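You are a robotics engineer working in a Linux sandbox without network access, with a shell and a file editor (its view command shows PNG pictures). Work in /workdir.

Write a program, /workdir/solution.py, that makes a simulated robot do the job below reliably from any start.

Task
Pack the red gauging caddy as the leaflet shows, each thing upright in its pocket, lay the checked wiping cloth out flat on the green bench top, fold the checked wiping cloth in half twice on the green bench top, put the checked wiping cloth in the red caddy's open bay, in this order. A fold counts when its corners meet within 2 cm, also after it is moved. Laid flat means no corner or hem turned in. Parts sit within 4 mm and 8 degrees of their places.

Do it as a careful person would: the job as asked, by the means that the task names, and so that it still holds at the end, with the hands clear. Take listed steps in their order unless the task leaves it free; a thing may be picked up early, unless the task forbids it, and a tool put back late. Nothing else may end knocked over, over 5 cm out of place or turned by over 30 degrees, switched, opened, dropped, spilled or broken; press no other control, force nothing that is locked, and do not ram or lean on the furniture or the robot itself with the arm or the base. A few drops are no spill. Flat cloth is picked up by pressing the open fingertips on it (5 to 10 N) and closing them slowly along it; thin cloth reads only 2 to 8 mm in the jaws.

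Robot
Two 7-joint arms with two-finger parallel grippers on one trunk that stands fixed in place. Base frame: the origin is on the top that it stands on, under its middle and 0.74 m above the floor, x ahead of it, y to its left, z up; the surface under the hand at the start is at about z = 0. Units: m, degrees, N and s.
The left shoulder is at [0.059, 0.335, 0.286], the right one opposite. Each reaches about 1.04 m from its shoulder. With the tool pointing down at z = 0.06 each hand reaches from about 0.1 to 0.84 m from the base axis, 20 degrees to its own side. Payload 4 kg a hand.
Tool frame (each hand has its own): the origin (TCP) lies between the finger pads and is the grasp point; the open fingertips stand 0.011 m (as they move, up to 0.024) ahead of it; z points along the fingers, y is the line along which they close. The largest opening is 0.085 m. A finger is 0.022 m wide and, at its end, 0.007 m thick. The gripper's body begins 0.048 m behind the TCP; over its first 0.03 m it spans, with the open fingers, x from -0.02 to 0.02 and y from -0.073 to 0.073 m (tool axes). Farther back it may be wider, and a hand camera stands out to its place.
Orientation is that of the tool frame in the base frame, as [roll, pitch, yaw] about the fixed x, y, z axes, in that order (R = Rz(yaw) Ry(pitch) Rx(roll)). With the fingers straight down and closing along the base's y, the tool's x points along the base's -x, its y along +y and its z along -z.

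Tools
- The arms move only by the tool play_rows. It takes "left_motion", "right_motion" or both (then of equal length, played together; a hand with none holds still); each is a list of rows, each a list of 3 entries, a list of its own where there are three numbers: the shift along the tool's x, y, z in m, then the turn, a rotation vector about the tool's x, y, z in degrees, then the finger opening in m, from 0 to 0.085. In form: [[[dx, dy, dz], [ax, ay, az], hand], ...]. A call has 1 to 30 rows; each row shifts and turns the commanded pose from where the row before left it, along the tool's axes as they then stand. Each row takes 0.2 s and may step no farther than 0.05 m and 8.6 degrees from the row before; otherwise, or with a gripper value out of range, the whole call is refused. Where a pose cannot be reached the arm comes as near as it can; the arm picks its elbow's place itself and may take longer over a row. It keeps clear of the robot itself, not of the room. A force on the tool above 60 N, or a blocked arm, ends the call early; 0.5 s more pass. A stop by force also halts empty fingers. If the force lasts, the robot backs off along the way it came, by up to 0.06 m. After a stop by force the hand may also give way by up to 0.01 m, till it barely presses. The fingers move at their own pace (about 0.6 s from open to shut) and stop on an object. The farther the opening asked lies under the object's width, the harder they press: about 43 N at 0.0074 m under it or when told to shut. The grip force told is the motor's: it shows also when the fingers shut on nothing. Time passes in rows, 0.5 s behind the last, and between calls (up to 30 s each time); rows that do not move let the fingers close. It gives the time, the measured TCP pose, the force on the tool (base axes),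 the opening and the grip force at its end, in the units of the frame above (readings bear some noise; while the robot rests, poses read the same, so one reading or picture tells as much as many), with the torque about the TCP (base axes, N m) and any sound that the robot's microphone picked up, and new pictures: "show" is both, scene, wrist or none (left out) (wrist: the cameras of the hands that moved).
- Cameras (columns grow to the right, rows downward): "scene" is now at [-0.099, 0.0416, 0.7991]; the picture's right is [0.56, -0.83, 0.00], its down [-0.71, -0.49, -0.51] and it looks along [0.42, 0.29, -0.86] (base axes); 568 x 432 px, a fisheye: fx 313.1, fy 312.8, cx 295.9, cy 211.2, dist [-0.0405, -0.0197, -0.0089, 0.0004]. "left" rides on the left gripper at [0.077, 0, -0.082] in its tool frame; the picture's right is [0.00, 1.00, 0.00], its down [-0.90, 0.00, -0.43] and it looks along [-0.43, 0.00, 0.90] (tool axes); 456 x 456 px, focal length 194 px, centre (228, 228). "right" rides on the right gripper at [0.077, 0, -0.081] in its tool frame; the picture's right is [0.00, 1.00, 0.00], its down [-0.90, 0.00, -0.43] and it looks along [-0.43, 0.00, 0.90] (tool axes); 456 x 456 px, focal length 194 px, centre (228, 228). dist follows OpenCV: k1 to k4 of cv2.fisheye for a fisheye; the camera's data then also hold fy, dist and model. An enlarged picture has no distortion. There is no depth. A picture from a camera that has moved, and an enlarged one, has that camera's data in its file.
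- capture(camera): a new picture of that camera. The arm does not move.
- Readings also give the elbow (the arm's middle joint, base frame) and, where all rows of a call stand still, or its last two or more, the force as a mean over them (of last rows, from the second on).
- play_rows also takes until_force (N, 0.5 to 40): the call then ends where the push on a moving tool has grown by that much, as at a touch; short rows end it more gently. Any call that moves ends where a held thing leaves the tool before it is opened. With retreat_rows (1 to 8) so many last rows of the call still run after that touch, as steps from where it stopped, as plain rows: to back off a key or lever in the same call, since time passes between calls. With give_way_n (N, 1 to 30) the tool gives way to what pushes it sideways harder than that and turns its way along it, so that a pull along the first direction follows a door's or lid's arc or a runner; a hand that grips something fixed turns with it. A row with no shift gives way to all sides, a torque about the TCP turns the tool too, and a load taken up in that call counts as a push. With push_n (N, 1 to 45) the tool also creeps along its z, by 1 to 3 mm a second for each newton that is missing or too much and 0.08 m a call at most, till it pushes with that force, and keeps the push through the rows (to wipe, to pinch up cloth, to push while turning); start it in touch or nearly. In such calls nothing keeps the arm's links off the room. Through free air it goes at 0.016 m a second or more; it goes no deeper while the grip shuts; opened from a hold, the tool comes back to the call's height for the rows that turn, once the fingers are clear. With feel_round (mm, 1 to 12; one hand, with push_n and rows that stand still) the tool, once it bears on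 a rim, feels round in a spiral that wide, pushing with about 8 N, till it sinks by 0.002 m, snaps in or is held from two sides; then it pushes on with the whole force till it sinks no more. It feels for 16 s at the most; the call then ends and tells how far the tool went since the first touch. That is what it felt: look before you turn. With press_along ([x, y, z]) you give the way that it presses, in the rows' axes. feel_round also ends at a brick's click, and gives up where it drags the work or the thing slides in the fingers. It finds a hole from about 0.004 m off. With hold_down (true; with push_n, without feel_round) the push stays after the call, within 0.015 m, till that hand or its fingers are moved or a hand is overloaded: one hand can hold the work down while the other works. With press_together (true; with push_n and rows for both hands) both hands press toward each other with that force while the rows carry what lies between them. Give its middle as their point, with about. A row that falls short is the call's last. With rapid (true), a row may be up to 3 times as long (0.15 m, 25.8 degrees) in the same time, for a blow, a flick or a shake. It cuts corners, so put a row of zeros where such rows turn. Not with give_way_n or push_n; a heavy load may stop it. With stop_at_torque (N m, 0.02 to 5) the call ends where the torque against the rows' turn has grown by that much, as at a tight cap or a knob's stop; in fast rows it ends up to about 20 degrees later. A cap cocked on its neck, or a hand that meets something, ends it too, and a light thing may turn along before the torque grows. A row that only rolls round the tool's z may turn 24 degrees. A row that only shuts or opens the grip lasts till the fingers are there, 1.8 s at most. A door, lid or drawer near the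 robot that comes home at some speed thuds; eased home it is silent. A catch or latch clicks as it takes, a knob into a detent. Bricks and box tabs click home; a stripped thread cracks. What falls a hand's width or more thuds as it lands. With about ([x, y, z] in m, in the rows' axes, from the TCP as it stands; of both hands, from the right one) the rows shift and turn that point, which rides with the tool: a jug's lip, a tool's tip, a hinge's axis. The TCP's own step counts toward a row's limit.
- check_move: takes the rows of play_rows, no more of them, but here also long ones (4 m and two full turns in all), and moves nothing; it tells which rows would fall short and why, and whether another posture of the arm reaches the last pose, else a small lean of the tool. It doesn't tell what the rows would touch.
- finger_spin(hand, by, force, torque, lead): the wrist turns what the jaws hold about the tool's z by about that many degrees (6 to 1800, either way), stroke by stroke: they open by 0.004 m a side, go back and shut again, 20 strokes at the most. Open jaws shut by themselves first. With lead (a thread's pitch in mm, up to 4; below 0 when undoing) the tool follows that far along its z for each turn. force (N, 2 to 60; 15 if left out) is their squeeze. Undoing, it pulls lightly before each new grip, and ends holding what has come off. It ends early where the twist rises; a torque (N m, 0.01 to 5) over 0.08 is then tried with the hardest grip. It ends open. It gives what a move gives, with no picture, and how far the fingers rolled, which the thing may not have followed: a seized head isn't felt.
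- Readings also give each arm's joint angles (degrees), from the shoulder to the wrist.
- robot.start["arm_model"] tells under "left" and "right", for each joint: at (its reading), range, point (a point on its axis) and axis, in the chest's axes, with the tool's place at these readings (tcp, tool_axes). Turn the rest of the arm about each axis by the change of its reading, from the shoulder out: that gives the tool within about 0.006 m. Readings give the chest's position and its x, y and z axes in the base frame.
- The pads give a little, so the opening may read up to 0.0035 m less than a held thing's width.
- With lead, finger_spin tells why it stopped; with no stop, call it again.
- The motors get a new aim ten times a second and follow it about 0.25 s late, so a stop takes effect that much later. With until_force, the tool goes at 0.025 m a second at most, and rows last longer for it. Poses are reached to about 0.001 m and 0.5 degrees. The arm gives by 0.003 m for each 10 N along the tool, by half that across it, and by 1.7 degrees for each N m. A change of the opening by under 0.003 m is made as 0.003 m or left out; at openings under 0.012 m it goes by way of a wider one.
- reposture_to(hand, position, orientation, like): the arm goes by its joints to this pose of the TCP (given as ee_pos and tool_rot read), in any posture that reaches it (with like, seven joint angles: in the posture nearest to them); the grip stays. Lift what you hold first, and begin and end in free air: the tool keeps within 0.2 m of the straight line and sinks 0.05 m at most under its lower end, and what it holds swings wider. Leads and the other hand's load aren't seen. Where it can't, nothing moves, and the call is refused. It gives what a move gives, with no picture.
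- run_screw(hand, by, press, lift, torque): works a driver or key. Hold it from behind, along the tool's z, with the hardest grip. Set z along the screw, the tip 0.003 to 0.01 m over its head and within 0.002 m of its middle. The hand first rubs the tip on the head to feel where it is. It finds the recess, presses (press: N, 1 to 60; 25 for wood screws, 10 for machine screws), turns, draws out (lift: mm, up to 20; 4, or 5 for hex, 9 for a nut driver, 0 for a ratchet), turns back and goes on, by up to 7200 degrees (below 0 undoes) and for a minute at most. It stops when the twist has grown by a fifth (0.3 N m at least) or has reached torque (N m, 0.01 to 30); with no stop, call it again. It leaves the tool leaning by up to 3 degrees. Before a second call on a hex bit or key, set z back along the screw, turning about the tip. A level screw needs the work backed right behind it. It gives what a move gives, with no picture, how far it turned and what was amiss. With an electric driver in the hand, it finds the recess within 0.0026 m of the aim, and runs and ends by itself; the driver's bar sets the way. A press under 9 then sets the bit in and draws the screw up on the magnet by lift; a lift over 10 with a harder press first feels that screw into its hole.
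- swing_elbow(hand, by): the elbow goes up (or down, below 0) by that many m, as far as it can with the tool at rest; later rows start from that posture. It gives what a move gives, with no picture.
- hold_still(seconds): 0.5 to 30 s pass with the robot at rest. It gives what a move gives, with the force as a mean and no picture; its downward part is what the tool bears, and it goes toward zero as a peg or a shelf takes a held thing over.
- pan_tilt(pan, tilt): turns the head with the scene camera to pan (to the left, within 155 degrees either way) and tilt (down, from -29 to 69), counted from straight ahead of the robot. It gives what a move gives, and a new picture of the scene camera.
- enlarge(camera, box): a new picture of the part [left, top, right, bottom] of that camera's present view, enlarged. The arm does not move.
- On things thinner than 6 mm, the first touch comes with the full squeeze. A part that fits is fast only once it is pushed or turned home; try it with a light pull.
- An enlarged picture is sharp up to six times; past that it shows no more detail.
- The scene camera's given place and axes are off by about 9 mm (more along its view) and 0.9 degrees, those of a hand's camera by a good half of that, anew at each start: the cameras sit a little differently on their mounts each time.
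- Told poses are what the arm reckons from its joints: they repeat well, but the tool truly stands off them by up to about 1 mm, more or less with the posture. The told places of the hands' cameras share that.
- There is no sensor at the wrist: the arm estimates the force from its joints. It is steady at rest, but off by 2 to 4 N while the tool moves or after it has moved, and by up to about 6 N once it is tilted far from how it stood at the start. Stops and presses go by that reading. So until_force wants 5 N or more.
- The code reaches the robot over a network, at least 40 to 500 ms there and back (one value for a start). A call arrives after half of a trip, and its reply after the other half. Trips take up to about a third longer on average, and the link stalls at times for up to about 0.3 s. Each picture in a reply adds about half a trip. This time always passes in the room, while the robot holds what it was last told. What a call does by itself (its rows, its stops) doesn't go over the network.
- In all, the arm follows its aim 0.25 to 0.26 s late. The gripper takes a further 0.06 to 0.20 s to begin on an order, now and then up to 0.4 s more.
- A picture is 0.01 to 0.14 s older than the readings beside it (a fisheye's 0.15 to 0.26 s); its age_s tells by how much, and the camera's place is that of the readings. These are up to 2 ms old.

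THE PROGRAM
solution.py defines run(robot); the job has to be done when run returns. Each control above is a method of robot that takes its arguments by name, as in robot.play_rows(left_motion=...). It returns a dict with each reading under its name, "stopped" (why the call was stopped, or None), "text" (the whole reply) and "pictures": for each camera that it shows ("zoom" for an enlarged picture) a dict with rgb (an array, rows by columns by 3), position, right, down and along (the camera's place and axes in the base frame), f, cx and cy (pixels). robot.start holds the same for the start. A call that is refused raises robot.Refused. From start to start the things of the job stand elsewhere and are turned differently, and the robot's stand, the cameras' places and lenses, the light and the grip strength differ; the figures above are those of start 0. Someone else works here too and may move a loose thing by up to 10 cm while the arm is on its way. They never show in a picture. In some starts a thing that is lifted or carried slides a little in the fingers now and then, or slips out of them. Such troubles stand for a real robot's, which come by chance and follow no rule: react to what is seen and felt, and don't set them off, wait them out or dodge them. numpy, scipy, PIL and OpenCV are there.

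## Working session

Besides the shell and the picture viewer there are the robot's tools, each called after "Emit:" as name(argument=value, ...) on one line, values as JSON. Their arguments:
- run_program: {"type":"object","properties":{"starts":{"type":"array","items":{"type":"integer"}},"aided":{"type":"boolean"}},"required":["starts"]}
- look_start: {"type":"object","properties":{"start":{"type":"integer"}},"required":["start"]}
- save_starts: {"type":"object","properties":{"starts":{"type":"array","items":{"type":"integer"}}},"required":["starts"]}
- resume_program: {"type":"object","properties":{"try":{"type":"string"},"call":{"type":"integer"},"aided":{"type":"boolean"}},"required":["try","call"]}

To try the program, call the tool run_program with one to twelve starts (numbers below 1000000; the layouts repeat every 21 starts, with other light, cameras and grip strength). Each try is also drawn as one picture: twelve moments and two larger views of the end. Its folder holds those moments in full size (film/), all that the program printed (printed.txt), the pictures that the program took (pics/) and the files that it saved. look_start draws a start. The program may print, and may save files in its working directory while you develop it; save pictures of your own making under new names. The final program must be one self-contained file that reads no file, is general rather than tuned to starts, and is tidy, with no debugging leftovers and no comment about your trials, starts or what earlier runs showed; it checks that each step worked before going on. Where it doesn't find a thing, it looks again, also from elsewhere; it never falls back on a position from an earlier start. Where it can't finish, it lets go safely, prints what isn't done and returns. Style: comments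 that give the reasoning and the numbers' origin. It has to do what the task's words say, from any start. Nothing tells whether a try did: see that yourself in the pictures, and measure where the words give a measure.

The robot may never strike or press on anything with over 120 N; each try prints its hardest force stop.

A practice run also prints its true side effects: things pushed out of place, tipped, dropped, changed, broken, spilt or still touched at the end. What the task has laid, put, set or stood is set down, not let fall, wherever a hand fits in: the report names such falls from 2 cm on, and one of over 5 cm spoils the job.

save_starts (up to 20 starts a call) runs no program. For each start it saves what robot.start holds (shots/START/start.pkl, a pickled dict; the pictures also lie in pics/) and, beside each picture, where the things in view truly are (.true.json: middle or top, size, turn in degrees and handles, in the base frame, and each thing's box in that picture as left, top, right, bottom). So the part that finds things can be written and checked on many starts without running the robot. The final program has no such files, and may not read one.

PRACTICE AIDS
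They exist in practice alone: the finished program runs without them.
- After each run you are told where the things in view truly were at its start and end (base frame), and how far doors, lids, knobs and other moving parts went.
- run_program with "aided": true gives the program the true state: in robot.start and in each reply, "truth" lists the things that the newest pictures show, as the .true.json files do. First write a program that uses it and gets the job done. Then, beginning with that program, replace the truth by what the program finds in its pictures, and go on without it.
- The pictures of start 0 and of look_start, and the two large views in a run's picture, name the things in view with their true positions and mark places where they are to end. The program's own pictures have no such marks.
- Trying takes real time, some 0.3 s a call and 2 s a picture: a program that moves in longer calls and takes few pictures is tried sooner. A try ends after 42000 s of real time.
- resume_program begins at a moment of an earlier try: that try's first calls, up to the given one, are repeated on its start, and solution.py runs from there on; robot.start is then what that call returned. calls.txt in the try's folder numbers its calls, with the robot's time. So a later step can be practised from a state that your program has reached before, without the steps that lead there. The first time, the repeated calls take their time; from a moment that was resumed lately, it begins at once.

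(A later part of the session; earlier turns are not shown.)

```bash
cd /workdir; cat lib2.py lib3.py lib4.py lib5.py
```

```text
DAT=open('data.jsonl','w')
def watch(b):
    p=uv(0.30,-0.08,0.22); d=unit(flat(uv(0.77,0.1)-p)); R=ori(az(d)+180,-d*58)
    b.go('right',[(b.pose('right')[0]*[1,1,0]+Z*0.36,None,0),(np.array([0.28,0.0,0.36]),None,0)])
    b.last=b.r.reposture_to(hand='right',position=p.tolist(),orientation=Rot.from_matrix(R).as_euler('xyz',degrees=True).tolist())
    b.cam=b.r.capture(camera='right')['pictures']['right']
def top(b,tag,c=None,z=0.27):
    c=flat(np.array(cloth(b.last)['centre'])) if c is None else c
    psi=az(c-BASE['left'])+180; p=c+dirn(psi)*0.035+Z*z
    b.go('left',[(b.pose('left')[0]*[1,1,0]+Z*0.12,None,None),(p,ori(psi),0.085)])
    r=b.r.enlarge(camera='left',box=[78,0,378,300]); pic=r['pictures']['zoom']
    import cv2; name='top_%03d_%s.png'%(b.last['t'],tag); cv2.imwrite(name,pic['rgb'][:,:,::-1])
    print(json.dumps(dict(file=name,cloth=cloth(b.last),cam={k:np.array(x).tolist() for k,x in pic.items() if k!='rgb'})),file=DAT,flush=True)
def iron(b,p,d,w1=0.07,n=5):
    """p: where the trailing pad pins"""
    w0=0.012; R=ori(head(p,d,rel('left',p,split(b.pose('left')[1])[0]))); z=touch(b,p+d*w0/2,R,w0)
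    way=[(flat(p)+d*w/2+Z*(z+tip(w)),R,float(w)) for w in np.linspace(w0,w1,9)[1:]]
    b.go('left',way+way[-1:],push_n=n); b.go('left',[(way[-1][0]+Z*0.04,R,w1)]); say(b,'ironed')
def open_flap(b,k,hf,over_,od):
    for a,c2,w in[(12,14,32),(12,12,30),(14,16,36),(10,16,32)]:
        C=corners(b.last); T=sq(*square(C,(1,3))); (e,n),(e1,n1),d=hems(C,k,T)
        p=flat(C[k])+e*a/1000+n*c2/1000; turn=wrap(az(e1)-az(e))
        psi,g=grab(b,p,n,w/1000,turn); C1=corners(b.last)
        b.go('left',[(p+Z*0.07+d*0.012,ori(psi),0)],step=0.02); C2=corners(b.last); spy(b,p+Z*0.02,25)
        mv=np.linalg.norm(C2[3]-C1[3]); ok=C2[k,2]>0.02 and mv<0.008 and g<0.006
        log('TRY',k,(a,c2,w),'z %.0f mv %.0f turn %.0f'%(C2[k,2]*1000,mv*1000,turn),ok)
        if ok:
            o=unit(unit(-n1)*(1-od)-e1*od); q=T[k]+e1*a/1000+n1*(c2+w/2)/1000+o*over_
            swing(b,p,q,hf*np.linalg.norm(T[k]-p)/2,psi,turn,zend=0.008,first=3); say(b,'end'); spy(b,uv(.77,.1),60)
            release(b,0,-n1); say(b,'let go'); iron(b,q+n1*0.04,-n1)
            C=corners(b.last); log('FLAP',k,'err',mm((C[k]-T[k])@BM.T),'open',cloth(b.last)['lies_open']); top(b,'flap%d'%k); return
        b.go('left',[(p+Z*0.03,None,0),(p+Z*0.03,None,0.04),(p+Z*0.06,None,0.04)],step=0.02)
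def fold1(b,a1,s1,h1,a2,h2,both):
    C=corners(b.last); m,th=square(C); T=sq(m,th); d=unit(T[1]-T[2]); e=unit(T[3]-T[2])
    p=flat(C[2])+e*0.013+d*0.014; psi,g=grab(b,p,d,0.034)
    q=T[1]+e*(0.013-s1)-d*a1; swing(b,p,q,h1,psi,0); say(b,'end'); release(b,0,d); say(b,'let go'); offs(b,'F1a',[(2,1)],d); top(b,'f1a')
    C=corners(b.last); e0=unit(flat(C[2]-C[3])); n=np.cross(Z,e0)*np.sign(np.cross(Z,e0)@d); turn=wrap(az(-e)-az(e0))
    p=flat(C[3])+e0*0.013+n*0.014; psi,g=grab(b,p,n,0.034,turn)
    c0=flat(C[0])+d*0.004*(C[0,2]>0.006)
    q=c0-e*0.010-d*a2; swing(b,p,q,h2,psi,turn); say(b,'end'); release(b,0,d); offs(b,'F1b',[(2,1),(3,0)],d)
    iron(b,q-d*0.04,d); offs(b,'F1i',[(2,1),(3,0)],d); C=corners(b.last)
    if C[2,2]>0.014: iron(b,flat(C[2])+e*0.013-d*0.04,d); offs(b,'F1j',[(2,1),(3,0)],d)
    top(b,'f1'); spy(b,uv(.77,.15),50)
    if both:
        for s in(0.03,0.155,0.28):
            C=corners(b.last); t=flat(C[1])+e*s-d*0.148; touch(b,t,ori(head(t,e,180)),0.04,0.04); b.go('left',[(t+Z*0.07,None,None)])
        offs(b,'F1c',[(2,1),(3,0)],d); top(b,'f1c'); spy(b,uv(.77,.15),50)
def fold2(b,a,ins,w,h,aim):
    """near edge (1,2) onto the far one (0,3)"""
    C=corners(b.last); d=-unit(flat(C[1]+C[2]-C[0]-C[3])); e=-np.cross(Z,d)
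    c=flat(C[1]+C[2])/2; p=c+e*a+d*ins; psi,g=grab(b,p,d,w)
    q=flat(C[0]+C[3])/2+e*a-d*aim; swing(b,p,q,h,psi,0,zend=0.012); say(b,'end'); spy(b,uv(.85,.15),40)
    release(b,0,d); offs(b,'F2',[(3,0),(2,0),(1,0)],d); spy(b,uv(.85,.15),40)
    iron(b,q-d*0.045,d,0.08); offs(b,'F2i',[(3,0),(2,0),(1,0)],d); top(b,'f2'); spy(b,uv(.85,.15),40)
    return d,e
def near_lean(t,z):
    r=flat(t-BASE['left']); n=np.linalg.norm(r)
    for a in range(0,40):
        if np.hypot(n+0.31*np.sin(np.radians(a)),z+0.31*np.cos(np.radians(a))-0.286)>0.258 and n+0.31*np.sin(np.radians(a))>0.17: break
    return r/n*a
def stow(b,d,e,kind,ins,w):
    C=corners(b.last); p=flat(C.mean(0))+e*0.08-d*(0.162-ins)
    psi=az(-V)+wrap(az(d)-45); R=ori(psi); z=touch(b,p,R,w,0.045); spy(b,p,40)
    ws=list(np.arange(w-0.009,0.011,-0.009))+[0]
    r=b.last=b.r.play_rows(left_motion=[[[0,0,0],[0,0,0],w]]*2+[[[0,0,0],[0,0,0],float(x)] for x in ws],push_n=6); b.g['left']=0
    log('  spine grab touch %.1f -> %.1f'%(z*1000,r['left_grip_width']*1000)); offs(b,'SP',[(3,0),(2,0),(1,0)],d)
    def at(u,z,v=0.146):
        t=uv(u,v); R=ori(-45,near_lean(t,z+0.024)); return (t+Z*z-R[:,2]*0.024,R,0)
    u0=p@U; h=[0.07,0.11,0.20,0.20][kind]
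    if kind<2: way=[at(u0-0.05,h*0.8),at(0.62,h),at(0.56,h)]
    else: way=[at(u0+0.02,0.07),at(u0+0.07,0.14),at(u0+0.09,h),at(0.62,h)]
    b.go('left',way,step=0.015); offs(b,'lift',[(3,0),(2,0),(1,0)],U); spy(b,uv(0.62,0.146,0.08),70)
    way=[[at(0.48,h),at(0.43,0.05),at(0.392,0.016)],[at(0.47,h),at(0.42,0.06),at(0.392,0.016)],
         [at(0.52,h),at(0.52,0.155),at(0.50,0.115),at(0.45,0.065),at(0.392,0.016)],
         [at(0.39,h),at(0.39,0.155),at(0.41,0.115),at(0.46,0.065),at(0.518,0.016)]][kind]
    b.go('left',way[:-2],step=0.015); b.r.capture(camera='right'); b.go('left',way[-2:],step=0.012); offs(b,'down',[(3,0),(2,0),(1,0)],U)
    t,R,_=way[-1]; b.go('left',[(t,R,0.03),(t,R,0.03),(t-R[:,2]*0.08,R,0.03)],step=0.015); say(b,'in bay'); offs(b,'BAY',[(3,0),(2,0),(1,0)],U)
    top(b,'bay',uv(0.50,0.146),0.22)
def go2(b,wl,wr,step=0.02,**k):
    P={h:b.pose(h) for h in('left','right')}; out={'left':[],'right':[]}
    for a,c in zip(wl,wr):
        W={'left':a,'right':c}
        n=max(1,*[int(np.ceil(max(np.linalg.norm(W[h][0]-P[h][0])/step,Rot.from_matrix(P[h][1].T@W[h][1]).magnitude()/np.radians(8)))) for h in W])
        for h in W:
            (p,R),(q,Q,g)=P[h],W[h]; rv=Rot.from_matrix(R.T@Q).as_rotvec()/n; b.g[h]=g
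            for i in range(n): out[h].append([(R.T@(q-p)/n).tolist(),np.degrees(rv).tolist(),float(g)]); R=R@Rot.from_rotvec(rv).as_matrix()
            P[h]=(q,Q)
    for i in range(0,len(out['left']),30):
        b.last=b.r.play_rows(left_motion=out['left'][i:i+30],right_motion=out['right'][i:i+30],**k)
        if b.last['stopped']: log('STOP2',b.last['stopped']); break
    for h in P:
        e=b.pose(h)[0]-P[h][0]
        if np.linalg.norm(e)>0.006: log(h,'SHORT2',mm(e@BM.T),b.last[h+'_joint angles'])
def at_tip(t,R,w=0.0):
    """TCP that puts the lowest edge of the fingertips at height t[2]"""
    return t-R[:,2]*tip(w)+Z*0.011*abs(R[2,0])
def nip(b,h,p,R,w,force=6,z0=0.04):
    p=flat(p); b.go(h,[(at_tip(p+Z*z0,R,w),R,w),(at_tip(p+Z*0.009,R,w),R,w)]); f0=b.last[h+'_ft_force'][2]
    b.go(h,[(at_tip(p-Z*0.006,R,w),R,w)],until_force=5.0); q=b.pose(h)[0]; z=q[2]-at_tip(p,R,w)[2]; f1=b.last[h+'_ft_force'][2]
    ws=list(np.arange(w-0.009,0.011,-0.009))+[0]
    r=b.last=b.r.play_rows(**{h+'_motion':[[[0,0,0],[0,0,0],w]]*2+[[[0,0,0],[0,0,0],float(x)] for x in ws]},push_n=force,press_along=(R.T@-Z).tolist()); b.g[h]=0
    log('  nip',h,'w %.0f touch %.1f F %.1f %.1f %.1f moved %s -> %.1f'%(w*1000,z*1000,f0,f1,r[h+'_ft_force'][2],mm((b.pose(h)[0]-q)@BM.T),r[h+'_grip_width']*1000),r['stopped'] or '')
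    return r[h+'_grip_width']
def flapA(b,hf,over_,slack):
    k=2
    for a,c2,w in[(12,14,32),(12,12,30),(14,16,36),(10,16,32)]:
        C=corners(b.last); T=sq(*square(C,(1,3))); (e,n),(e1,n1),d=hems(C,k,T)
        p=flat(C[k])+e*a/1000+n*c2/1000; turn=wrap(az(e1)-az(e))
        psi,g=grab(b,p,n,w/1000,turn); C1=corners(b.last)
        b.go('left',[(p+Z*0.06+d*0.012+e*0.005,ori(psi),0)],step=0.02); C2=corners(b.last)
        mv=np.linalg.norm(C2[3]-C1[3]); ok=C2[k,2]>0.015 and mv<0.008 and g<0.0045
        log('TRY',k,(a,c2,w),'g %.1f z %.0f mv %.0f'%(g*1000,C2[k,2]*1000,mv*1000),ok)
        if ok:
            q=T[k]+e1*(a/1000+slack)+n1*(c2+w/2)/1000-n1*over_
            swing(b,p,q,hf*np.linalg.norm(T[k]-p)/2,psi,turn,zend=0.008,first=2); release(b,0,-n1); iron(b,q+n1*0.04,-n1)
            C=corners(b.last); log('FLAP',k,'err',mm((C[k]-T[k])@BM.T),'open',cloth(b.last)['lies_open']); top(b,'flap2'); break
        b.go('left',[(p+Z*0.03,None,0),(p+Z*0.03,None,0.04),(p+Z*0.06,None,0.04)],step=0.02)
    for s in(0.05,0.15,0.25):
        if cloth(b.last)['lies_open']>0.85: return
        C=corners(b.last); e=unit(flat(C[2]-C[1])); o=np.cross(e,Z); iron(b,flat(C[1])+e*s-o*0.028,o,0.08); log('PLOUGH',s,cloth(b.last)['lies_open']); top(b,'plough')
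def place(b,M,TH):
    for i in range(4):
        C=corners(b.last); m,th=square(C); log('FLAT m',mm(m@BM.T),'th %.0f'%(th-45),'short',mm([L/2**.5-np.linalg.norm(flat(C[k])-m) for k in range(4)]),'z',mm(C[:,2]),cloth(b.last)['lies_open'],cloth(b.last)['top_z'])
        if i==3 or np.linalg.norm(M-m)<0.012 and abs(th-TH)<5: return
        d=unit(M-m); o=d*min(0.06,np.linalg.norm(M-m))
        slide(b,m+o,np.cross(Z,d),M+rotz(o,TH-th),np.clip(TH-th,-25,25))
def mountain1(b,w,lean,kind):
    C=corners(b.last); m,th=square(C); e=dirn(th); d=np.cross(Z,e)
    pl,pr=m+e*(L/2-0.014),m-e*(L/2-0.016); RL,RR=ori(th+180),ori(th+180,-e*lean)
    nip(b,'left',pl,RL,w)
    b.go('right',[(at_tip(pr-d*0.05+Z*0.18,RR),RR,w),(at_tip(pr+Z*0.12,RR),RR,w)]); nip(b,'right',pr,RR,w); say(b,'nipped')
    log('elbows',b.last['left_elbow'],b.last['right_elbow'])
    def both(path,g=0.0,**k): go2(b,[(at_tip(pl-e*0.001+d*s+Z*z,RL),RL,g) for s,z in path],[(at_tip(pr+e*0.001+d*s+Z*z,RR),RR,g) for s,z in path],**k)
    both([(-0.01,0.04),(-0.06,0.11),(-0.11,0.155),(-0.135,0.155)]); say(b,'hang'); b.r.capture(camera='scene'); b.r.capture(camera='left')
    both([[(-0.13,0.14),(-0.09,0.12),(-0.04,0.08),(0.01,0.035),(0.03,0.008)],[(-0.125,0.135),(-0.06,0.105),(0.0,0.05),(0.04,0.008)]][kind],step=0.012); offs(b,'M1 down',[(2,1),(3,0)],-d)
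    s=[0.03,0.04][kind]; both([(s,0.008),(s,0.008),(s,0.06)],0.03); offs(b,'M1',[(2,1),(3,0)],-d)
    b.go('right',[(at_tip(pr-d*0.02+Z*0.18,RR),RR,0)]); b.go('right',[(uv(0.30,-0.08,0.22),b.Rspy,0)]); b.cam=b.r.capture(camera='right')['pictures']['right']
    top(b,'m1'); spy(b,m,60)
def mountain2(b,w,a,kind):
    C=corners(b.last); e=unit(flat(C[0]+C[3]-C[1]-C[2])); d=np.cross(Z,e)
    p=flat(C.mean(0))+d*a; R=ori(az(e)-90); nip(b,'left',p,R,w); spy(b,p,50)
    R1=ori(-45); v=0.146-0.08+a
    b.go('left',[(p+Z*0.10,R,0),(p+Z*0.18,R,0),(uv(0.81,v,0.18),R1,0)],step=0.015); offs(b,'M2 hang',[(3,0),(2,0),(1,0)],U); spy(b,uv(0.81,v,0.1),55)
    path=[[(0.805,0.14),(0.765,0.12),(0.715,0.08),(0.665,0.035),(0.64,0.01)],[(0.80,0.135),(0.735,0.105),(0.675,0.05),(0.63,0.01)]][kind]
    way=[(uv(u,v,z+0.024),R1,0) for u,z in path]; b.go('left',way,step=0.012); offs(b,'M2 down',[(3,0),(2,0),(1,0)],U)
    release(b,0,U); offs(b,'M2',[(3,0),(2,0),(1,0)],U); spy(b,uv(0.7,0.146),45); top(b,'m2')
    return uv(path[-1][0],0.146)
def stow2(b,p,w):
    R=ori(-45); nip(b,'left',p,R,w,z0=0.05)
    def at(u,z,v=0.146):
        t=uv(u,v); R=ori(-45,near_lean(t,z+0.024)); return (t+Z*z-R[:,2]*0.024,R,0)
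    b.go('left',[at(p@U-0.01,0.055),at(0.58,0.075),at(0.54,0.075)],step=0.012); spy(b,uv(0.6,0.146,0.05),70)
    way=[at(0.48,0.07),at(0.43,0.05),at(0.392,0.016)]; b.go('left',way,step=0.012)
    t,R,_=way[-1]; b.go('left',[(t,R,0.03),(t,R,0.03),(t-R[:,2]*0.08,R,0.03)],step=0.015); say(b,'in bay'); offs(b,'BAY',[(3,0),(2,0),(1,0)],U)
    top(b,'bay',uv(0.50,0.146),0.22)
import os
def ticket(n,tag):
    try:
        for i in range(100):
            try: os.mkdir('/tmp/ticket_%s_%d'%(tag,i)); return i%n
            except FileExistsError: pass
    except Exception as e: log('ticket',e)
    return int.from_bytes(os.urandom(2),'big')%n
P4=[(3,0),(2,0),(1,0)]
def spread(b,tag):
    C=corners(b.last); D=np.linalg.norm(C[:,None]-C[None],axis=2); Q=(C-[C[0,0],C[0,1],0])@BM.T
    log('%-6s max %.0f | %s | open %.2f top %.0f'%(tag,D.max()*1000,' '.join(mm(Q[k]) for k in(0,3,2,1)),cloth(b.last)['lies_open'],cloth(b.last)['top_z']*1000))
def strip(b):
    C=corners(b.last); e=unit(flat(C[0]+C[3]-C[1]-C[2])); return C,e,np.cross(Z,e)
def valley2(b,a,ins,w,h,aim,F=8):
    C,e,d=strip(b); p=flat(C[1]+C[2])/2+d*a+e*ins; psi=az(e)-90; nip(b,'left',p,ori(psi),w,F)
    q=flat(C[0]+C[3])/2+d*a-e*aim; swing(b,p,q,h,psi,0,zend=0.012); spread(b,'end'); spy(b,q,40)
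    release(b,0,e); spread(b,'let go'); iron(b,q-e*0.045,e,0.08); spread(b,'F2'); spy(b,q-e*0.03,40); top(b,'f2')
    C=corners(b.last); return flat(C[0]+C[3])/2+d*0.08-e*0.162,e
def mount2(b,pre,a,w,F,v=0.146):
    C,e,d=strip(b); R=ori(az(e)-90); m=flat(C.mean(0))
    for s in pre:
        nip(b,'left',m+d*s,R,w,F); b.go('left',[(b.pose('left')[0]+Z*0.002,R,w),(m+d*s+Z*0.06,R,w)]); spy(b,m,45)
    p=m+d*a; nip(b,'left',p,R,w,F); spy(b,p,45); R1=ori(-45); v+=a-0.08
    b.go('left',[(p+Z*0.10,R,0),(p+Z*0.18,R,0),(uv(0.86,v,0.18),R1,0)],step=0.015); spread(b,'hang'); spy(b,uv(0.86,v,0.1),50)
    path=[(0.845,0.135),(0.80,0.125),(0.745,0.095),(0.69,0.05),(0.65,0.01)]
    b.go('left',[(uv(u,v,z+0.024),R1,0) for u,z in path],step=0.02)
    release(b,0,U); spread(b,'F2'); spy(b,uv(0.72,0.146),45); top(b,'f2')
    return uv(0.65-0.015,0.146),U
def stow3(b,s,e,w,ins,press,h=0.075):
    """s: middle of the spine's outer side"""
    R=ori(az(e)-90); p=s+e*ins
    if press: nip(b,'left',p,R,w,z0=0.05)
    else:
        t=at_tip(p+Z*0.008,R,w); b.go('left',[(t+Z*0.05,R,w),(t,R,w)],step=0.02); b.go('left',[(at_tip(p+Z*0.008,R,x),R,float(x)) for x in list(np.arange(w-0.009,0.011,-0.009))+[0,0]])
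        log('  soft',b.last['left_grip_width'])
    spread(b,'held'); spy(b,p,40)
    def at(u,z,v=0.146):
        t=uv(u,v); R=ori(-45,near_lean(t,z+0.024)); return (t+Z*z-R[:,2]*0.024,R,0)
    b.go('left',[at(p@U-0.02,0.03,p@V),at(0.61,h)] if p@U>0.70 else [at(p@U-0.01,0.055)],step=0.012); spread(b,'lifted')
    b.go('left',[at(0.58,h),at(0.52,h)],step=0.012); spread(b,'wall'); spy(b,uv(0.6,0.146,0.05),70)
    way=[at(0.48,h),at(0.43,0.05),at(0.392,0.016)]; b.go('left',way,step=0.012)
    t,R,_=way[-1]; b.go('left',[(t,R,0.03),(t,R,0.03),(t-R[:,2]*0.08,R,0.03)],step=0.015); spread(b,'BAY')
    top(b,'bay',uv(0.50,0.146),0.22)
def absl(b,tag):
    C=corners(b.last)@BM.T; log('%-6s abs'%tag,' '.join(mm(C[k]) for k in(0,3,2,1)))
def nip(b,h,p,R,w,force=6,z0=0.04,end=0.0):
    p=flat(p); b.go(h,[(at_tip(p+Z*z0,R,w),R,w),(at_tip(p+Z*0.009,R,w),R,w)])
    b.go(h,[(at_tip(p-Z*0.006,R,w),R,w)],until_force=5.0); q=b.pose(h)[0]; z=q[2]-at_tip(p,R,w)[2]
    ws=list(np.arange(w-0.009,max(0.011,end+0.003),-0.009))+[end]
    r=b.last=b.r.play_rows(**{h+'_motion':[[[0,0,0],[0,0,0],w]]*2+[[[0,0,0],[0,0,0],float(x)] for x in ws]},push_n=force,press_along=(R.T@-Z).tolist()); b.g[h]=end
    log('  nip',h,'w %.0f touch %.1f -> %.1f'%(w*1000,z*1000,r[h+'_grip_width']*1000),r['stopped'] or '')
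    return r[h+'_grip_width']
def mountain1(b,w,lean,drift):
    C=corners(b.last); m,th=square(C); e=dirn(th); d=np.cross(Z,e)
    pl,pr=m+e*(L/2-0.014),m-e*(L/2-0.016); RL,RR=ori(th+180),ori(th+180,-e*lean)
    nip(b,'left',pl,RL,w)
    b.go('right',[(at_tip(pr-d*0.05-e*0.02+Z*0.17,RR),RR,w),(at_tip(pr+Z*0.09,RR),RR,w)]); nip(b,'right',pr,RR,w)
    def both(path,g=0.0,**k): go2(b,[(at_tip(pl-e*0.001+d*s+Z*z+e*t,RL),RL,g) for s,z,t in path],[(at_tip(pr+e*0.001+d*s+Z*z+e*t,RR),RR,g) for s,z,t in path],**k)
    t0=-max(drift,0)
    both([(-0.01,0.04,0),(-0.06,0.11,t0/2),(-0.11,0.155,t0),(-0.135,0.155,t0)]); absl(b,'hang')
    both([(s,z,t0+drift*min(1,(s+0.135)/0.11)) for s,z in[(-0.13,0.14),(-0.09,0.12),(-0.04,0.08),(0.01,0.035),(0.03,0.008)]],step=0.012)
    t=t0+drift; both([(0.03,0.008,t),(0.03,0.008,t),(0.03,0.06,t)],0.03); offs(b,'M1 drift %.0f'%(drift*1000),[(2,1),(3,0)],-d)
    b.go('right',[(at_tip(pr-d*0.02-e*0.03+Z*0.17,RR),RR,0)]); b.go('right',[(uv(0.30,-0.08,0.22),b.Rspy,0)]); b.cam=b.r.capture(camera='right')['pictures']['right']
    top(b,'m1')
def valley2(b,a,ins,w,F,h):
    C,e,d=strip(b); absl(b,'strip'); p=flat(C[1]+C[2])/2+d*a+e*ins; psi=az(e)-90; nip(b,'left',p,ori(psi),w,F); absl(b,'nipped'); spy(b,p,30)
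    C=corners(b.last); q=flat(C[0]+C[3])/2+d*a-e*(ins+w/2+0.008); log('  q',mm(q@BM.T))
    swing(b,p,q,h,psi,0,zend=0.012); absl(b,'end'); spy(b,q,40)
    release(b,0,e); spread(b,'let go'); spy(b,q,40); iron(b,q-e*0.02,e,0.08); spread(b,'F2'); absl(b,'F2'); spy(b,q-e*0.03,40); top(b,'f2')
    C=corners(b.last); m=flat(C[0]+C[3])/2+d*0.08-e*0.08; M=uv(0.70,0.146)
    slide(b,m,d,M,wrap(45-az(e))*1.3); spread(b,'slid'); absl(b,'slid')
    return M-U*0.082,U
def mount2(b,a,w,F,end=0.0,v=0.146):
    C,e,d=strip(b); R=ori(az(e)-90); m=flat(C.mean(0))
    p=m+d*a; nip(b,'left',p,R,w,F,end=end); spy(b,p,45); R1=ori(-45); v+=a-0.08
    b.go('left',[(p+Z*0.10,R,end),(p+Z*0.19,R,end),(uv(0.86,v,0.19),R1,end)],step=0.015); spread(b,'hang'); spy(b,uv(0.86,v,0.1),50)
    path=[(0.845,0.14),(0.80,0.125),(0.745,0.095),(0.69,0.05),(0.64,0.01)]
    b.go('left',[(uv(u,v,z+0.024),R1,end) for u,z in path],step=0.02)
    release(b,0,U); spread(b,'F2'); absl(b,'F2'); spy(b,uv(0.72,0.146),45); top(b,'f2')
    return uv(0.64-0.017,0.146),U
PATHS=[[(0,.24),(.03,.20),(.09,.17),(.17,.11),(.25,.05),(.30,.012)],
       [(0,.24),(.01,.20),(.05,.16),(.12,.09),(.20,.025),(.22,.012),(.30,.012)],
       [(0,.24),(.02,.2),(.06,.15),(.12,.08),(.27,.07),(.30,.012)]]
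def tipat(t,R): return (at_tip(t,R),R,0)
def lay(b,p0,dv,R,k,tag,side=0.0):
    c=np.cross(Z,dv)
    b.go('left',[tipat(p0+dv*s+c*side*s+Z*z,R) for s,z in PATHS[k]],step=0.02); spread(b,tag+' P%d'%k)
    return p0+(dv+c*side)*PATHS[k][-1][0]
def rehang(b,q,p0,R):
    b.go('left',[tipat(q+(p0-q)*0.25+Z*0.12,R),tipat(q+(p0-q)*0.6+Z*0.22,R),tipat(p0+Z*0.26,R),tipat(p0+Z*0.25,R)],step=0.03); spread(b,'hang')
def cone(b,a,w,tau,ks):
    C,e,d=strip(b); R=ori(az(e)-90); p=flat(C.mean(0))+d*a; nip(b,'left',p,R,w,8); spy(b,p,45)
    p0=uv(0.80,-0.05); R1=ori(az(-U),-U*tau)
    b.go('left',[tipat(p+Z*0.08-d*0.01,R),tipat(p+Z*0.17-d*0.04,ori(az(e)-90,-d*tau*0.6)),tipat(p+Z*0.26-d*0.07,ori(az(e)-90,-d*tau)),tipat(p0+Z*0.26,R1),tipat(p0+Z*0.25,R1)],step=0.025)
    spread(b,'hang'); spy(b,p0+Z*0.13,60)
    q=lay(b,p0,V,R1,ks[0],'L1'); spy(b,q-V*0.1,50); rehang(b,q,p0,R1)
    q=lay(b,p0,V,R1,ks[1],'L2')
    t=b.pose('left')[0]; b.go('left',[(t,R1,0.03),(t,R1,0.03),(t-R1[:,2]*0.07,R1,0.03)],step=0.02); spread(b,'F2'); top(b,'f2'); spy(b,q-V*0.1,50)
    return q,p0
def cone2(b,q,p0,off,w,k):
    R=ori(az(-U)); nip(b,'left',q+V*off,R,w,6,z0=0.05); spy(b,q,35); spread(b,'held'); rehang(b,q,p0,R); spy(b,p0+Z*0.13,60)
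    q=lay(b,p0,V,R,k,'L3'); spy(b,q-V*0.1,50); rehang(b,q,p0,R)
    Y=unit(U+V); R=ori(180); c=uv(0.455,0.146)
    b.go('left',[tipat(uv(0.6,0.1,0.30),ori(200)),tipat(c-Y*0.11+Z*0.30,R)],step=0.03); spread(b,'over')
    b.go('left',[tipat(c+Y*s+Z*z,R) for s,z in[(-.11,.24),(-.09,.205),(-.03,.16),(.04,.09),(.085,.04),(.098,.016)]],step=0.015); spread(b,'down')
    t=b.pose('left')[0]; b.go('left',[(t,R,0.025),(t,R,0.025),(t+Z*0.07,R,0.025)],step=0.02); spread(b,'BAY'); top(b,'bay',uv(0.50,0.146),0.22)
```

```bash
cd /workdir; cat lib6.py e14.py; cat mk.py lg.sh mm.py
```

```text
EDGE=0.28
class Abort(Exception): pass
def need(ok,why):
    if not ok: log('ABORT',why); raise Abort(why)
SH={'left':BASE['left']+Z*0.286,'right':BASE['right']+Z*0.286}
def wdist(h,p,R): return np.linalg.norm(p-R[:,2]*0.31-SH[h])
def pre(b):
    watch(b); b.Rspy=b.pose('right')[1]
    C=corners(b.last); m,th=square(C,(1,3))
    slide(b,m,flat(C[3]-C[1]),uv(0.80,0.09),np.clip(1.3*(45+12-th),-35,25))
    flapA(b,0.65,0.03,0.006); open_flap(b,0,0.8,0.01,0.5)
    place(b,uv(0.785,0.098),56); need(cloth(b.last)['lies_open']>0.94,'not flat')
    mountain1(b,0.038,42)
def place(b,M,TH):
    for i in range(5):
        C=corners(b.last); m,th=square(C); log('FLAT m',mm(m@BM.T),'th %.0f'%(th-45),'short',mm([L/2**.5-np.linalg.norm(flat(C[k])-m) for k in range(4)]),'z',mm(C[:,2]),cloth(b.last)['lies_open'],cloth(b.last)['top_z'])
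        err=TH-th; off=(M-dirn(TH)*0.142)-(m-dirn(th)*0.142)
        if i==4 or abs(off@U)<0.008 and abs(off@V)<0.014 and abs(err)<5: return
        d=unit(M-m); o=d*min(0.05,np.linalg.norm(M-m))
        slide2(b,m+o,np.cross(Z,d),[(M+rotz(o,err),err+np.clip(err*1.2,-12,12))])
def slide2(b,p,d,legs,w=0.085,F=7,z0=0.03):
    psi=head(p,d,180-legs[-1][1]/2); touch(b,p,ori(psi),w,z0); z=b.pose('left')[0][2]
    b.go('left',[(flat(q)+Z*z,ori(psi+a),w) for q,a in legs],step=0.010,turn=5,push_n=F)
    p,R=b.pose('left'); b.go('left',[(p+Z*0.055,R,w)])
def mountain1(b,w,lean):
    C=corners(b.last); m,th=square(C); e=dirn(th); d=np.cross(Z,e)
    pl,pr=m+e*(L/2-0.014),m-e*(L/2-0.016); RL,RR=ori(th+180,-e*18),ori(th+180,-e*lean)
    s0=0.0
    while wdist('right',at_tip(pr+d*(0.03+s0),RR),RR)>0.708 and s0>-0.03: s0-=0.005
    log('  M1 pr',mm(pr@BM.T),'s0',s0,'wrist %.3f'%wdist('right',at_tip(pr+d*(0.03+s0),RR),RR)); need(s0>-0.03,'reach')
    need(nip(b,'left',pl,RL,w)>0.0012,'left pinch')
    b.go('right',[(at_tip(pr-d*0.05-e*0.04+Z*0.17,RR),RR,w),(at_tip(pr+Z*0.09,RR),RR,w)]); need(nip(b,'right',pr,RR,w)>0.0012,'right pinch')
    def both(path,g=0.0,**k): go2(b,[(at_tip(pl-e*0.001+d*(s+s0*(z>0.05 or s>0))+Z*z,RL),RL,g) for s,z in path],[(at_tip(pr+e*0.001+d*(s+s0*(z>0.05 or s>0))+Z*z,RR),RR,g) for s,z in path],**k)
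    both([(-0.01,0.04),(-0.06,0.11),(-0.11,0.155),(-0.135,0.155)]); absl(b,'hang')
    both([(-0.13,0.14),(-0.09,0.12),(-0.04,0.08),(0.01,0.035),(0.03,0.008)],step=0.012)
    both([(0.03,0.008),(0.03,0.008),(0.03,0.06)],0.03); offs(b,'M1',[(2,1),(3,0)],-d)
    b.go('right',[(at_tip(pr-d*0.02-e*0.05+Z*0.17,RR),RR,0)]); b.go('right',[(uv(0.30,-0.08,0.22),b.Rspy,0)]); b.cam=b.r.capture(camera='right')['pictures']['right']
    C=corners(b.last); need(np.linalg.norm(C[0]-C[3])<0.05 and np.linalg.norm(C[1]-C[2])<0.05,'fold 1')
def turn_strip(b,M,TH):
    for i in range(4):
        C,e,d=strip(b); m=flat(C.mean(0))+d*0.08; err=wrap(TH-az(e)); fix=[0,3] if TH<0 else [1,2]
        if i: m=flat(C[fix].mean(0))+d*0.08+e*L/2*(-1 if TH<0 else 1)
        log('STRIP off',mm((m-M)@BM.T),'err %.0f'%err,'len %.0f'%(np.linalg.norm(C[0]+C[3]-C[1]-C[2])*500)); offs(b,'  ',[(2,1),(3,0)],-d)
        if abs(err)<5 and abs((m-M)@V)<0.004 and abs((m-M)@U)<0.02: return
        need(i<3,'strip not placed')
        if i==0: a=err+np.clip(err,-3,3); slide2(b,m,e,[(M-V*0.05+U*0.025,a),(M,a)])
        else: slide2(b,m,e,[(M,err+np.clip(err*0.5,-4,4))])
        spy(b,M,60)
def faces(b,t,e,down=10,w=0.06,pics=True):
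    R=ori(head(t,e,180),-e*(90-down)); c=t-R[:,2]*0.024; s=c-e*0.035; need(wdist('left',s,R)<0.715,'face reach')
    p=b.pose('left')[0]
    b.go('left',[(flat(p)*0.3+flat(s)*0.7+Z*0.10,R,w),(s+Z*0.05,R,w),(s,R,w),(s-Z*0.004,R,w)]); b.go('left',[(c-Z*0.004,R,w)],step=0.02)
    if pics: spy(b,t,25)
    b.go('left',[(c-Z*0.002,R,0.04),(c,R,0.02)]+[(c,R,0)]*4)
    log('  faces %.1f'%(b.last['left_grip_width']*1000),'F',b.last['left_ft_force']); need(0.001<b.last['left_grip_width']<0.015,'faces')
    return split(R)[0]
RISE=[[(.004,.018,40),(.016,.035,70),(.038,.052,95),(.07,.078,105),(.10,.103,108)],
      [(.005,.016,45),(.020,.030,85),(.045,.045,115),(.08,.072,122),(.108,.10,120)],
      [(.002,.018,45),(.010,.038,80),(.028,.060,100),(.055,.087,105),(.09,.112,108)]]
def fold2(b,k,h=0.92,p1=120,aim=0.0,a=0.083):
    C,e,d=strip(b); fix=[0,3]
    if e@V>0: e=-e; fix=[1,2]
    far=flat(C[fix].mean(0))+d*a; t=far+e*(EDGE+0.005-far@V)/(e@V)+Z*0.002
    g=L-np.linalg.norm(flat(t-far)); log('  held length %.0f'%(g*1000)); absl(b,'strip')
    psi=faces(b,t,e); absl(b,'held')
    C=corners(b.last); q=flat(C[fix].mean(0))+d*a-e*(g-aim); r=np.linalg.norm(flat(q-t))/2; n=unit(flat(q-t))
    def at(x,z,p): R=ori(psi,e*(p-90)); return (flat(t)+n*x+Z*z-R[:,2]*0.024,R,0)
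    P=RISE[k]; b.go('left',[at(*x) for x in P[:3]],step=0.015); spy(b,t+e*0.06+Z*0.04,45)
    b.go('left',[at(*x) for x in P[3:]]+[at(r,h*r+0.004,P[-1][2])],step=0.015); spy(b,t+e*0.12+Z*0.06,50); absl(b,'apex')
    b.go('left',[at(r+r*np.sin(x),h*r*np.cos(x)+0.004+0.014*np.sin(x),P[-1][2]+(p1-P[-1][2])*x/1.571) for x in np.radians([15,30,45,60,75,90])],step=0.015); spread(b,'end'); spy(b,q-e*0.04,40)
    draw(b); spread(b,'F2'); absl(b,'F2'); spy(b,q-e*0.05,40)
    return e,d
def draw(b,w=0.038,back=0.045):
    p,R=b.pose('left'); b.go('left',[(p,R,w),(p,R,w),(p,R,w),(p-R[:,2]*back,R,w),(p-R[:,2]*back+Z*0.04,R,w)],step=0.015)
def stow4(b,e,d,kind,k,path,over=0.032):
    """kind 0: by the second spine, 1: by the long hems, 2: by the short hems"""
    C=corners(b.last); need(np.linalg.norm(C[:,None]-C[None],axis=2).max()<0.07,'fold 2'); m=flat(C.mean(0))+d*0.080-e*0.078
    out=[-e,-d,e][kind]; turn=wrap(az(V)-az(out)); a=turn+np.clip(turn,-3,3); u0=0.74
    M=uv(u0,EDGE+over-0.08); slide2(b,m,d if kind!=1 else e,[(uv(u0,0.15),a),(M,a)],z0=0.05); spread(b,'slid'); absl(b,'slid'); spy(b,M,45)
    if kind: log('  over %.0f'%((corners(b.last).mean(0)@V-EDGE)*1000))
    t=uv(u0,EDGE+0.005,0.004); psi=faces(b,t,-V,w=0.065); spread(b,'held')
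    def at(p,psi,lean): R=ori(psi,lean); return (p-R[:,2]*0.024,R,0)
    b.go('left',[at(flat(t)-V*x+Z*z,psi,V*(90-min(p,[90,80][k]))) for x,z,p in RISE[2]+[(0.125,0.15,90),(0.135,0.19,90)]],step=0.015); spread(b,'hang'); spy(b,uv(u0,.15,.12),50)
    v=0.146; psi=135; g=over-0.005; ue=0.535-g; H=0.16-g
    b.go('left',[at(uv(.62,v,.195),psi,U*5),at(uv(.50,v,.195),psi,U*15),at(uv(.395,v,.185),psi,U*22)],step=0.025); spread(b,'over'); absl(b,'over')
    P=[[(.39,H+.01),(.398,H-.012),(.43,H-.04),(.47,.05),(ue,.016)],
       [(.39,H+.01),(.395,H-.005),(.42,H-.02),(.465,.08),(ue-.008,.05),(ue,.016)]][path]
    b.go('left',[at(uv(u,v,z),psi,U*(22-8*i/(len(P)-1))) for i,(u,z) in enumerate(P)],step=0.012); spread(b,'down'); log('F',b.last['left_ft_force'])
    p,R=b.pose('left'); q=p+Z*0.004-U*0.006; b.go('left',[(p,R,0.025),(q,R,0.04),(q,R,0.04),(q+Z*0.03,R,0.04),(q+Z*0.08,R,0.04)],step=0.012)
    spread(b,'BAY'); absl(b,'BAY'); log('outline',[mm(np.array(c)@BM.T) for c in cloth(b.last)['corners']])
    top(b,'bay',uv(0.50,0.146),0.22)
def plough(b,k,kind,h):
    C=corners(b.last); T=sq(*square(C,(1,3))); (e,n),(e1,n1),d=hems(C,k,T); D=np.linalg.norm(flat(T[k]-C[k])); bi=unit(e+n)
    p=[flat(C[k])+bi*0.02+d*max(0,D/2-0.065),flat(C[k])-d*0.015,flat(C[k])+bi*0.012][kind]; q=T[k]+d*0.012
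    w=0.0; R=ori(head(p,d,180)); z=h+tip(w)+0.0
    b.go('left',[(p+Z*0.07,R,w),(p+Z*z,R,w)]); b.go('left',[((p+q)/2+Z*z,R,w)],step=0.015); spy(b,(p+q)/2,35)
    b.go('left',[(q+Z*z,R,w),(q+Z*0.07,R,w)],step=0.015); spy(b,(p+q)/2,45)
    C1=corners(b.last); T=sq(*square(C1,(1,3))); err=np.linalg.norm(flat(C1[k]-T[k]))
    log('STROKE',kind,h,'D %.0f -> err %.0f z %.0f open %.2f moved %.0f'%(D*1000,err*1000,C1[k,2]*1000,cloth(b.last)['lies_open'],np.linalg.norm(C1[3]-C[3])*1000)); return err
def tow(b,k,by):
    C=corners(b.last); m,th=square(C); o=unit(flat(C[k])-m); p=flat(C[k])-o*0.05
    slide2(b,p,np.cross(Z,o),[(p+o*by,0)],w=0.04); C=corners(b.last); log('TOW',k,'d13 %.0f d02 %.0f'%(np.linalg.norm(C[1]-C[3])*1000,np.linalg.norm(C[0]-C[2])*1000),cloth(b.last)['lies_open'])
def place(b,P):
    for i in range(5):
        C=corners(b.last); m,th=square(C); log('FLAT m',mm(m@BM.T),'th %.0f'%(th-45),'short',mm([L/2**.5-np.linalg.norm(flat(C[k])-m) for k in range(4)]),'z',mm(C[:,2]),cloth(b.last)['lies_open'],cloth(b.last)['top_z'])
        err=np.clip(th,45+3,45+20)-th; off=P-(m-dirn(th+err)*0.142)
        if i==4 or abs(off@U)<0.008 and abs(off@V)<0.014 and 43<th<70: return
        d=unit(off); o=d*0.07
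        slide2(b,m+o,np.cross(Z,d),[(m+off+rotz(o,err),err*1.6)])
def pre(b,kind,h,towing):
    watch(b); b.Rspy=b.pose('right')[1]; top(b,'start')
    C=corners(b.last); m,th=square(C,(1,3)); err=45+20-th
    slide2(b,m,flat(C[3]-C[1]),[(uv(0.80,0.095),err+np.clip(err*0.4,-6,6))]); log('TURNED %.0f -> %.0f'%(th-45,square(corners(b.last),(1,3))[1]-45)); top(b,'slid')
    flapA(b,0.65,0.03,0.006)
    for i in range(2):
        if plough(b,0,kind,h)<0.025: break
    else: open_flap(b,0,0.8,0.01,0.5)
    top(b,'open')
    if towing or cloth(b.last)['lies_open']<0.95: tow(b,1,0.025)
    place(b,uv(0.645,0.072)); need(cloth(b.last)['lies_open']>0.9,'not flat')
    mountain1(b,0.038)
def mountain1(b,w):
    C=corners(b.last); m,th=square(C); e=dirn(th); d=np.cross(Z,e)
    pl,pr=m+e*(L/2-0.014),m-e*(L/2-0.016); span=L-0.032
    def hands(p,th,z,lean):
        e=dirn(th); RL,RR=ori(th+180,-e*18),ori(th+180,-e*lean); return (at_tip(p+e*span+Z*z,RL),RL),(at_tip(p+Z*z,RR),RR)
    lean=next(a for a in range(38,60) if wdist('right',*hands(pr,th,0,a)[1])<0.703)
    (_,RL),(_,RR)=hands(pr,th,0,lean); log('  M1 pr',mm(pr@BM.T),'lean',lean); need(lean<49,'reach')
    need(nip(b,'left',pl,RL,w)>0.0012,'left pinch')
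    b.go('right',[(at_tip(pr-d*0.05-e*0.04+Z*0.16,RR),RR,w),(at_tip(pr-e*0.01+Z*0.08,RR),RR,w)]); need(nip(b,'right',pr,RR,w)>0.0012,'right pinch')
    p1=uv(0.64,0.066); th1=55; d1=dirn(th1+90)
    def both(path,g=0.0,**k):
        W=[hands(pr+(p1-pr)*f+d1*s,th+(th1-th)*f,z,lean+(42-lean)*f) for s,z,f in path]; go2(b,[(*x[0],g) for x in W],[(*x[1],g) for x in W],**k)
    both([(-0.01,0.04,0),(-0.06,0.11,.5),(-0.11,0.155,1),(-0.135,0.155,1)]); absl(b,'hang')
    both([(-0.13,0.14,1),(-0.09,0.12,1),(-0.04,0.08,1),(0.01,0.035,1),(0.03,0.008,1)],step=0.012)
    both([(0.03,0.008,1),(0.03,0.008,1),(0.03,0.06,1)],0.03); offs(b,'M1',[(2,1),(3,0)],-d1)
    RR=b.pose('right')[1]; b.go('right',[(at_tip(p1-d1*0.02-e*0.05+Z*0.17,RR),RR,0)]); b.go('right',[(uv(0.30,-0.08,0.22),b.Rspy,0)]); b.cam=b.r.capture(camera='right')['pictures']['right']
    C=corners(b.last); need(np.linalg.norm(C[0]-C[3])<0.05 and np.linalg.norm(C[1]-C[2])<0.05,'fold 1')
def fold2(b,k,a,twist,h=0.92,p1=120,aim=-0.005,side=0.006):
    C,e,d=strip(b); e=-e; fix=[1,2]
    far=flat(C[fix].mean(0))+d*a; t=far+e*(EDGE+0.005-far@V)/(e@V)+Z*0.002
    g=L-np.linalg.norm(flat(t-far)); log('  held length %.0f'%(g*1000)); absl(b,'strip')
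    psi=faces(b,t,e,15); absl(b,'held')
    C=corners(b.last); q=flat(C[fix].mean(0))+d*(a-side)-e*(g-aim); r=np.linalg.norm(flat(q-t))/2; n=unit(flat(q-t))
    sg=np.sign(np.cross(d,e)[2])
    def at(x,z,p):
        f=np.clip(min(x/0.03,(2*r-x)/0.08),0,1); R=ori(psi,e*(p-90)); R=Rot.from_rotvec(-R[:,2]*sg*twist*f,degrees=True).as_matrix()@R
        return (flat(t)+n*x+Z*z-R[:,2]*0.024,R,0)
    P=RISE[k]; b.go('left',[at(*x) for x in P]+[at(r,h*r+0.004,P[-1][2])],step=0.015); spy(b,t+e*0.12+Z*0.06,50); absl(b,'apex')
    W=[at(r+r*np.sin(x),h*r*np.cos(x)+0.004+0.014*np.sin(x),P[-1][2]+(p1-P[-1][2])*x/1.571) for x in np.radians([15,30,45,60,75,90])]
    b.go('left',W[:4],step=0.015); spy(b,q-e*0.04+Z*0.03,40); b.go('left',W[4:],step=0.015); spread(b,'end')
    draw(b); spread(b,'F2'); absl(b,'F2'); spy(b,q-e*0.05,40)
    return e,d
def stow5(b,e,d,off,over=0.032):
    C=corners(b.last); need(np.linalg.norm(C[:,None]-C[None],axis=2).max()<0.07,'fold 2'); m=flat(C.mean(0))+d*0.080-e*0.078
    turn=wrap(az(V)-az(-d)); a=turn+np.clip(turn,-3,3); u0=0.73
    M=uv(u0,EDGE+over-0.08); slide2(b,m,e,[(uv(u0,0.15),a),(M,a)],z0=0.05); spread(b,'slid')
    uc=corners(b.last).mean(0)@U; ug=uc-0.075+off
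    t=uv(ug,EDGE+0.005,0.004); psi=faces(b,t,-V,w=0.065,pics=False); spread(b,'held')
    def at(p,psi,lean): R=ori(psi,lean); return (p-R[:,2]*0.024,R,0)
    b.go('left',[at(flat(t)-V*x+Z*z,psi,V*(90-min(p,95))) for x,z,p in RISE[2]+[(0.125,0.15,95),(0.135,0.195,90)]],step=0.015); spread(b,'hang'); spy(b,uv(u0,.15,.13),60)
    v=0.146-off; psi=135; g=over-0.005; ue=0.535-g; H=0.16-g
    b.go('left',[at(uv(.62,v,.20),psi,U*5),at(uv(.50,v,.20),psi,U*12),at(uv(.395,v,.185),psi,U*18)],step=0.025); spread(b,'over')
    P=[(.39,H+.01),(.398,H-.012),(.43,H-.04),(.47,.05),(ue,.016)]
    b.go('left',[at(uv(u,v,z),psi,U*(20-6*i/(len(P)-1))) for i,(u,z) in enumerate(P)],step=0.012); spread(b,'down')
    p,R=b.pose('left'); q=p+Z*0.004-U*0.006; b.go('left',[(p,R,0.025),(q,R,0.04),(q,R,0.04),(q+Z*0.03,R,0.04),(q+Z*0.08,R,0.04)],step=0.012)
    spread(b,'BAY'); absl(b,'BAY'); log('outline',[mm(np.array(c)@BM.T) for c in cloth(b.last)['corners']])
    top(b,'bay',uv(0.50,0.146),0.22)
def pre(b,kind,h):
    watch(b); b.Rspy=b.pose('right')[1]; top(b,'start')
    C=corners(b.last); m,th=square(C,(1,3)); err=45+20-th
    slide2(b,m,flat(C[3]-C[1]),[(uv(0.79,0.095),err+np.clip(err*0.4,-6,6))]); top(b,'slid')
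    flapA(b,0.65,0.03,0.006)
    for i in range(3):
        C=corners(b.last); m,th=square(C,(1,3))
        if sq(m,th)[0]@V>EDGE+0.015: slide2(b,m-V*0.04,U,[(uv(0.79,0.09)-V*0.04,0)]); top(b,'back')
        err=plough(b,0,kind if i==0 else 1,h if i==0 else 0.0055); top(b,'stroked')
        if err<0.025 and corners(b.last)[0,2]<0.02: break
    tow(b,1,0.025); top(b,'towed')
    place(b,uv(0.645,0.072)); need(cloth(b.last)['lies_open']>0.9,'not flat'); top(b,'flat')
    R=ori(235,-dirn(55)*40); b.last=b.r.reposture_to(hand='right',position=uv(0.45,0.02,0.22).tolist(),orientation=Rot.from_matrix(R).as_euler('xyz',degrees=True).tolist(),like=[65,40,25,85,-30,35,13]); log('POST',b.last['right_joint angles'])
    mountain1(b,0.038)
CAM=np.array([0.077,0,-0.082]); ALONG=np.array([-0.43,0,0.903])
def keep(b,h,tag,box=None):
    import cv2
    r=b.r.enlarge(camera=h,box=box) if box else b.r.capture(camera=h); pic=r['pictures']['zoom' if box else h]
    name='k_%s.png'%tag; cv2.imwrite(name,pic['rgb'][:,:,::-1])
    print(json.dumps(dict(file=name,hand=h,pose=[np.array(x).tolist() for x in b.pose(h)] if h!='scene' else None,truth=r.get('truth'),cam={k:np.array(x).tolist() for k,x in pic.items() if k!='rgb'})),file=DAT,flush=True)
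def tryway(b,h,way,tag):
    g=dict(b.g); rows=b.rows(h,way,step=1,turn=60); b.g=g; r=b.r.check_move(**{h+'_motion':rows}); log('CHECK',tag,{k:x for k,x in r.items() if k not in('truth','pictures')})
    return not r.get(h+' hand would fall short')
def collect(b):
    T=[t for t in b.last['truth'] if 'foot_top_z' in t and t['size'][0]<0.1]
    b.go('right',[(b.pose('right')[0]*[1,1,0]+Z*0.38,None,None),(np.array([0.28,-0.28,0.40]),ori(190),None)])
    b.go('left',[(np.array([0.30,0.72,0.30]),ori(235),None)])
    b.last=b.r.pan_tilt(pan=20,tilt=69); keep(b,'scene','scene')
    for i,box in enumerate([[150,120,350,320],[250,120,450,320],[200,180,380,360]]): keep(b,'scene','scene%d'%i,box)
    T=[t for t in b.last['truth'] if 'foot_top_z' in t and t['size'][0]<0.1]
    c=uv(0.455,-0.02,0.036)
    for h in('left','right'):
        phi=az(c-BASE[h])
        for i,(dp,ln) in enumerate([(180,-12),(90,-10),(270,-10),(225,-25)] if h=='right' else [(180,20),(90,15),(270,10),(225,30)]):
            R=ori(phi+dp,dirn(phi)*ln); p=c-R@(CAM+ALONG*0.29)
            way=[(p,R,0.085)]
            if i==0 and h=='right': way=[(np.array([0.25,0.05,0.40]),ori(240),0.085)]+way
            if tryway(b,h,way,'%s%d'%(h,i)): b.go(h,way); keep(b,h,'cal_%s%d'%(h,i),[128,128,328,328]); keep(b,h,'wide_%s%d'%(h,i)); log(b.last[h+'_joint angles'],b.pose(h)[0])
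        if h=='left': b.go('left',[(np.array([0.40,0.50,0.30]),ori(215),None),(np.array([0.30,0.72,0.30]),ori(235),None)])
    b.go('right',[(np.array([0.22,0.12,0.32]),ori(250),0.085)])
    for j,t in enumerate(T):
        c=flat(t['centre']); top_=t['foot_top_z'][1]; phi=az(c-BASE['right'])
        for i,psi in enumerate([t['yaw']+90,t['yaw'],t['yaw']+180] if 'tape' in t['name'] else [phi+150,phi+250]):
            if not 25<rel('right',c,psi)<335: continue
            R=ori(psi); p=c+Z*max(0.17,top_+0.07)
            if c@V<-0.075 and c@U>0.17: p=c+Z*0.30
            way=[(b.pose('right')[0]*[1,1,0]+Z*0.30,None,None),(flat(p)+Z*0.30,R,0.085),(p,R,0.085)]
            if tryway(b,'right',way,t['name']):
                b.go('right',way); k=b.r.capture(camera='right')['pictures']['right']; d=c+Z*top_/2-k['position']; x=k['cx']+k['f']*(d@k['right'])/(d@k['along']); y=k['cy']+k['f']*(d@k['down'])/(d@k['along'])
                keep(b,'right','t%d_%d'%(j,i),[int(x-50),int(y-50),int(x+50),int(y+50)]); keep(b,'right','w%d_%d'%(j,i))
def run(robot):
    global L
    L=0.316
    b=Bot(robot); v=ticket(12,'e14')
    if v>=9: log('VAR collect'); return collect(b)
    off=[0.02,0.03,0.04][v%3]; kind,h=[(0,0.0055),(0,0.008),(1,0.008)][v//3]
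    log('VAR off',off,'stroke',kind,h)
    try:
        pre(b,kind,h); top(b,'strip')
        turn_strip(b,uv(0.735,EDGE+0.034-0.158),135); top(b,'edge')
        e,d=fold2(b,1,0.06,15,side=0.003); top(b,'f2'); stow5(b,e,d,off)
    except Abort: top(b,'abort')
# mk.py exp.py -> solution.py = lib0..5 + exp
import sys
open('solution.py','w').write(''.join(open(f'lib{i}.py').read() for i in range(7))+open(sys.argv[1]).read())
# lg.sh batch pattern starts...
b=$1; p=$2; shift 2
for s in "$@"; do echo "== $s"; grep -E "$p" runs/${b}_start$s/log.txt | sed 's/t=[0-9]* real=[0-9]* //' | cut -c1-110; done
import sys,cv2,numpy as np,glob
# usage: mm.py out cols size files...
out,cols,size=sys.argv[1],int(sys.argv[2]),int(sys.argv[3])
ims=[]
for f in sys.argv[4:]:
    im=cv2.imread(f); s=size/max(im.shape[:2])
    im=cv2.resize(im,None,fx=s,fy=s,interpolation=cv2.INTER_AREA if s<1 else cv2.INTER_CUBIC)
    c=np.zeros((size,size,3),np.uint8); c[:im.shape[0],:im.shape[1]]=im[:size,:size]
    cv2.putText(c,f.split('/')[-1][:-4],(4,14),0,0.45,(0,255,255),1)
    ims.append(c)
while len(ims)%cols: ims.append(ims[0]*0)
cv2.imwrite(out,np.vstack([np.hstack(ims[i:i+cols]) for i in range(0,len(ims),cols)]))
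```

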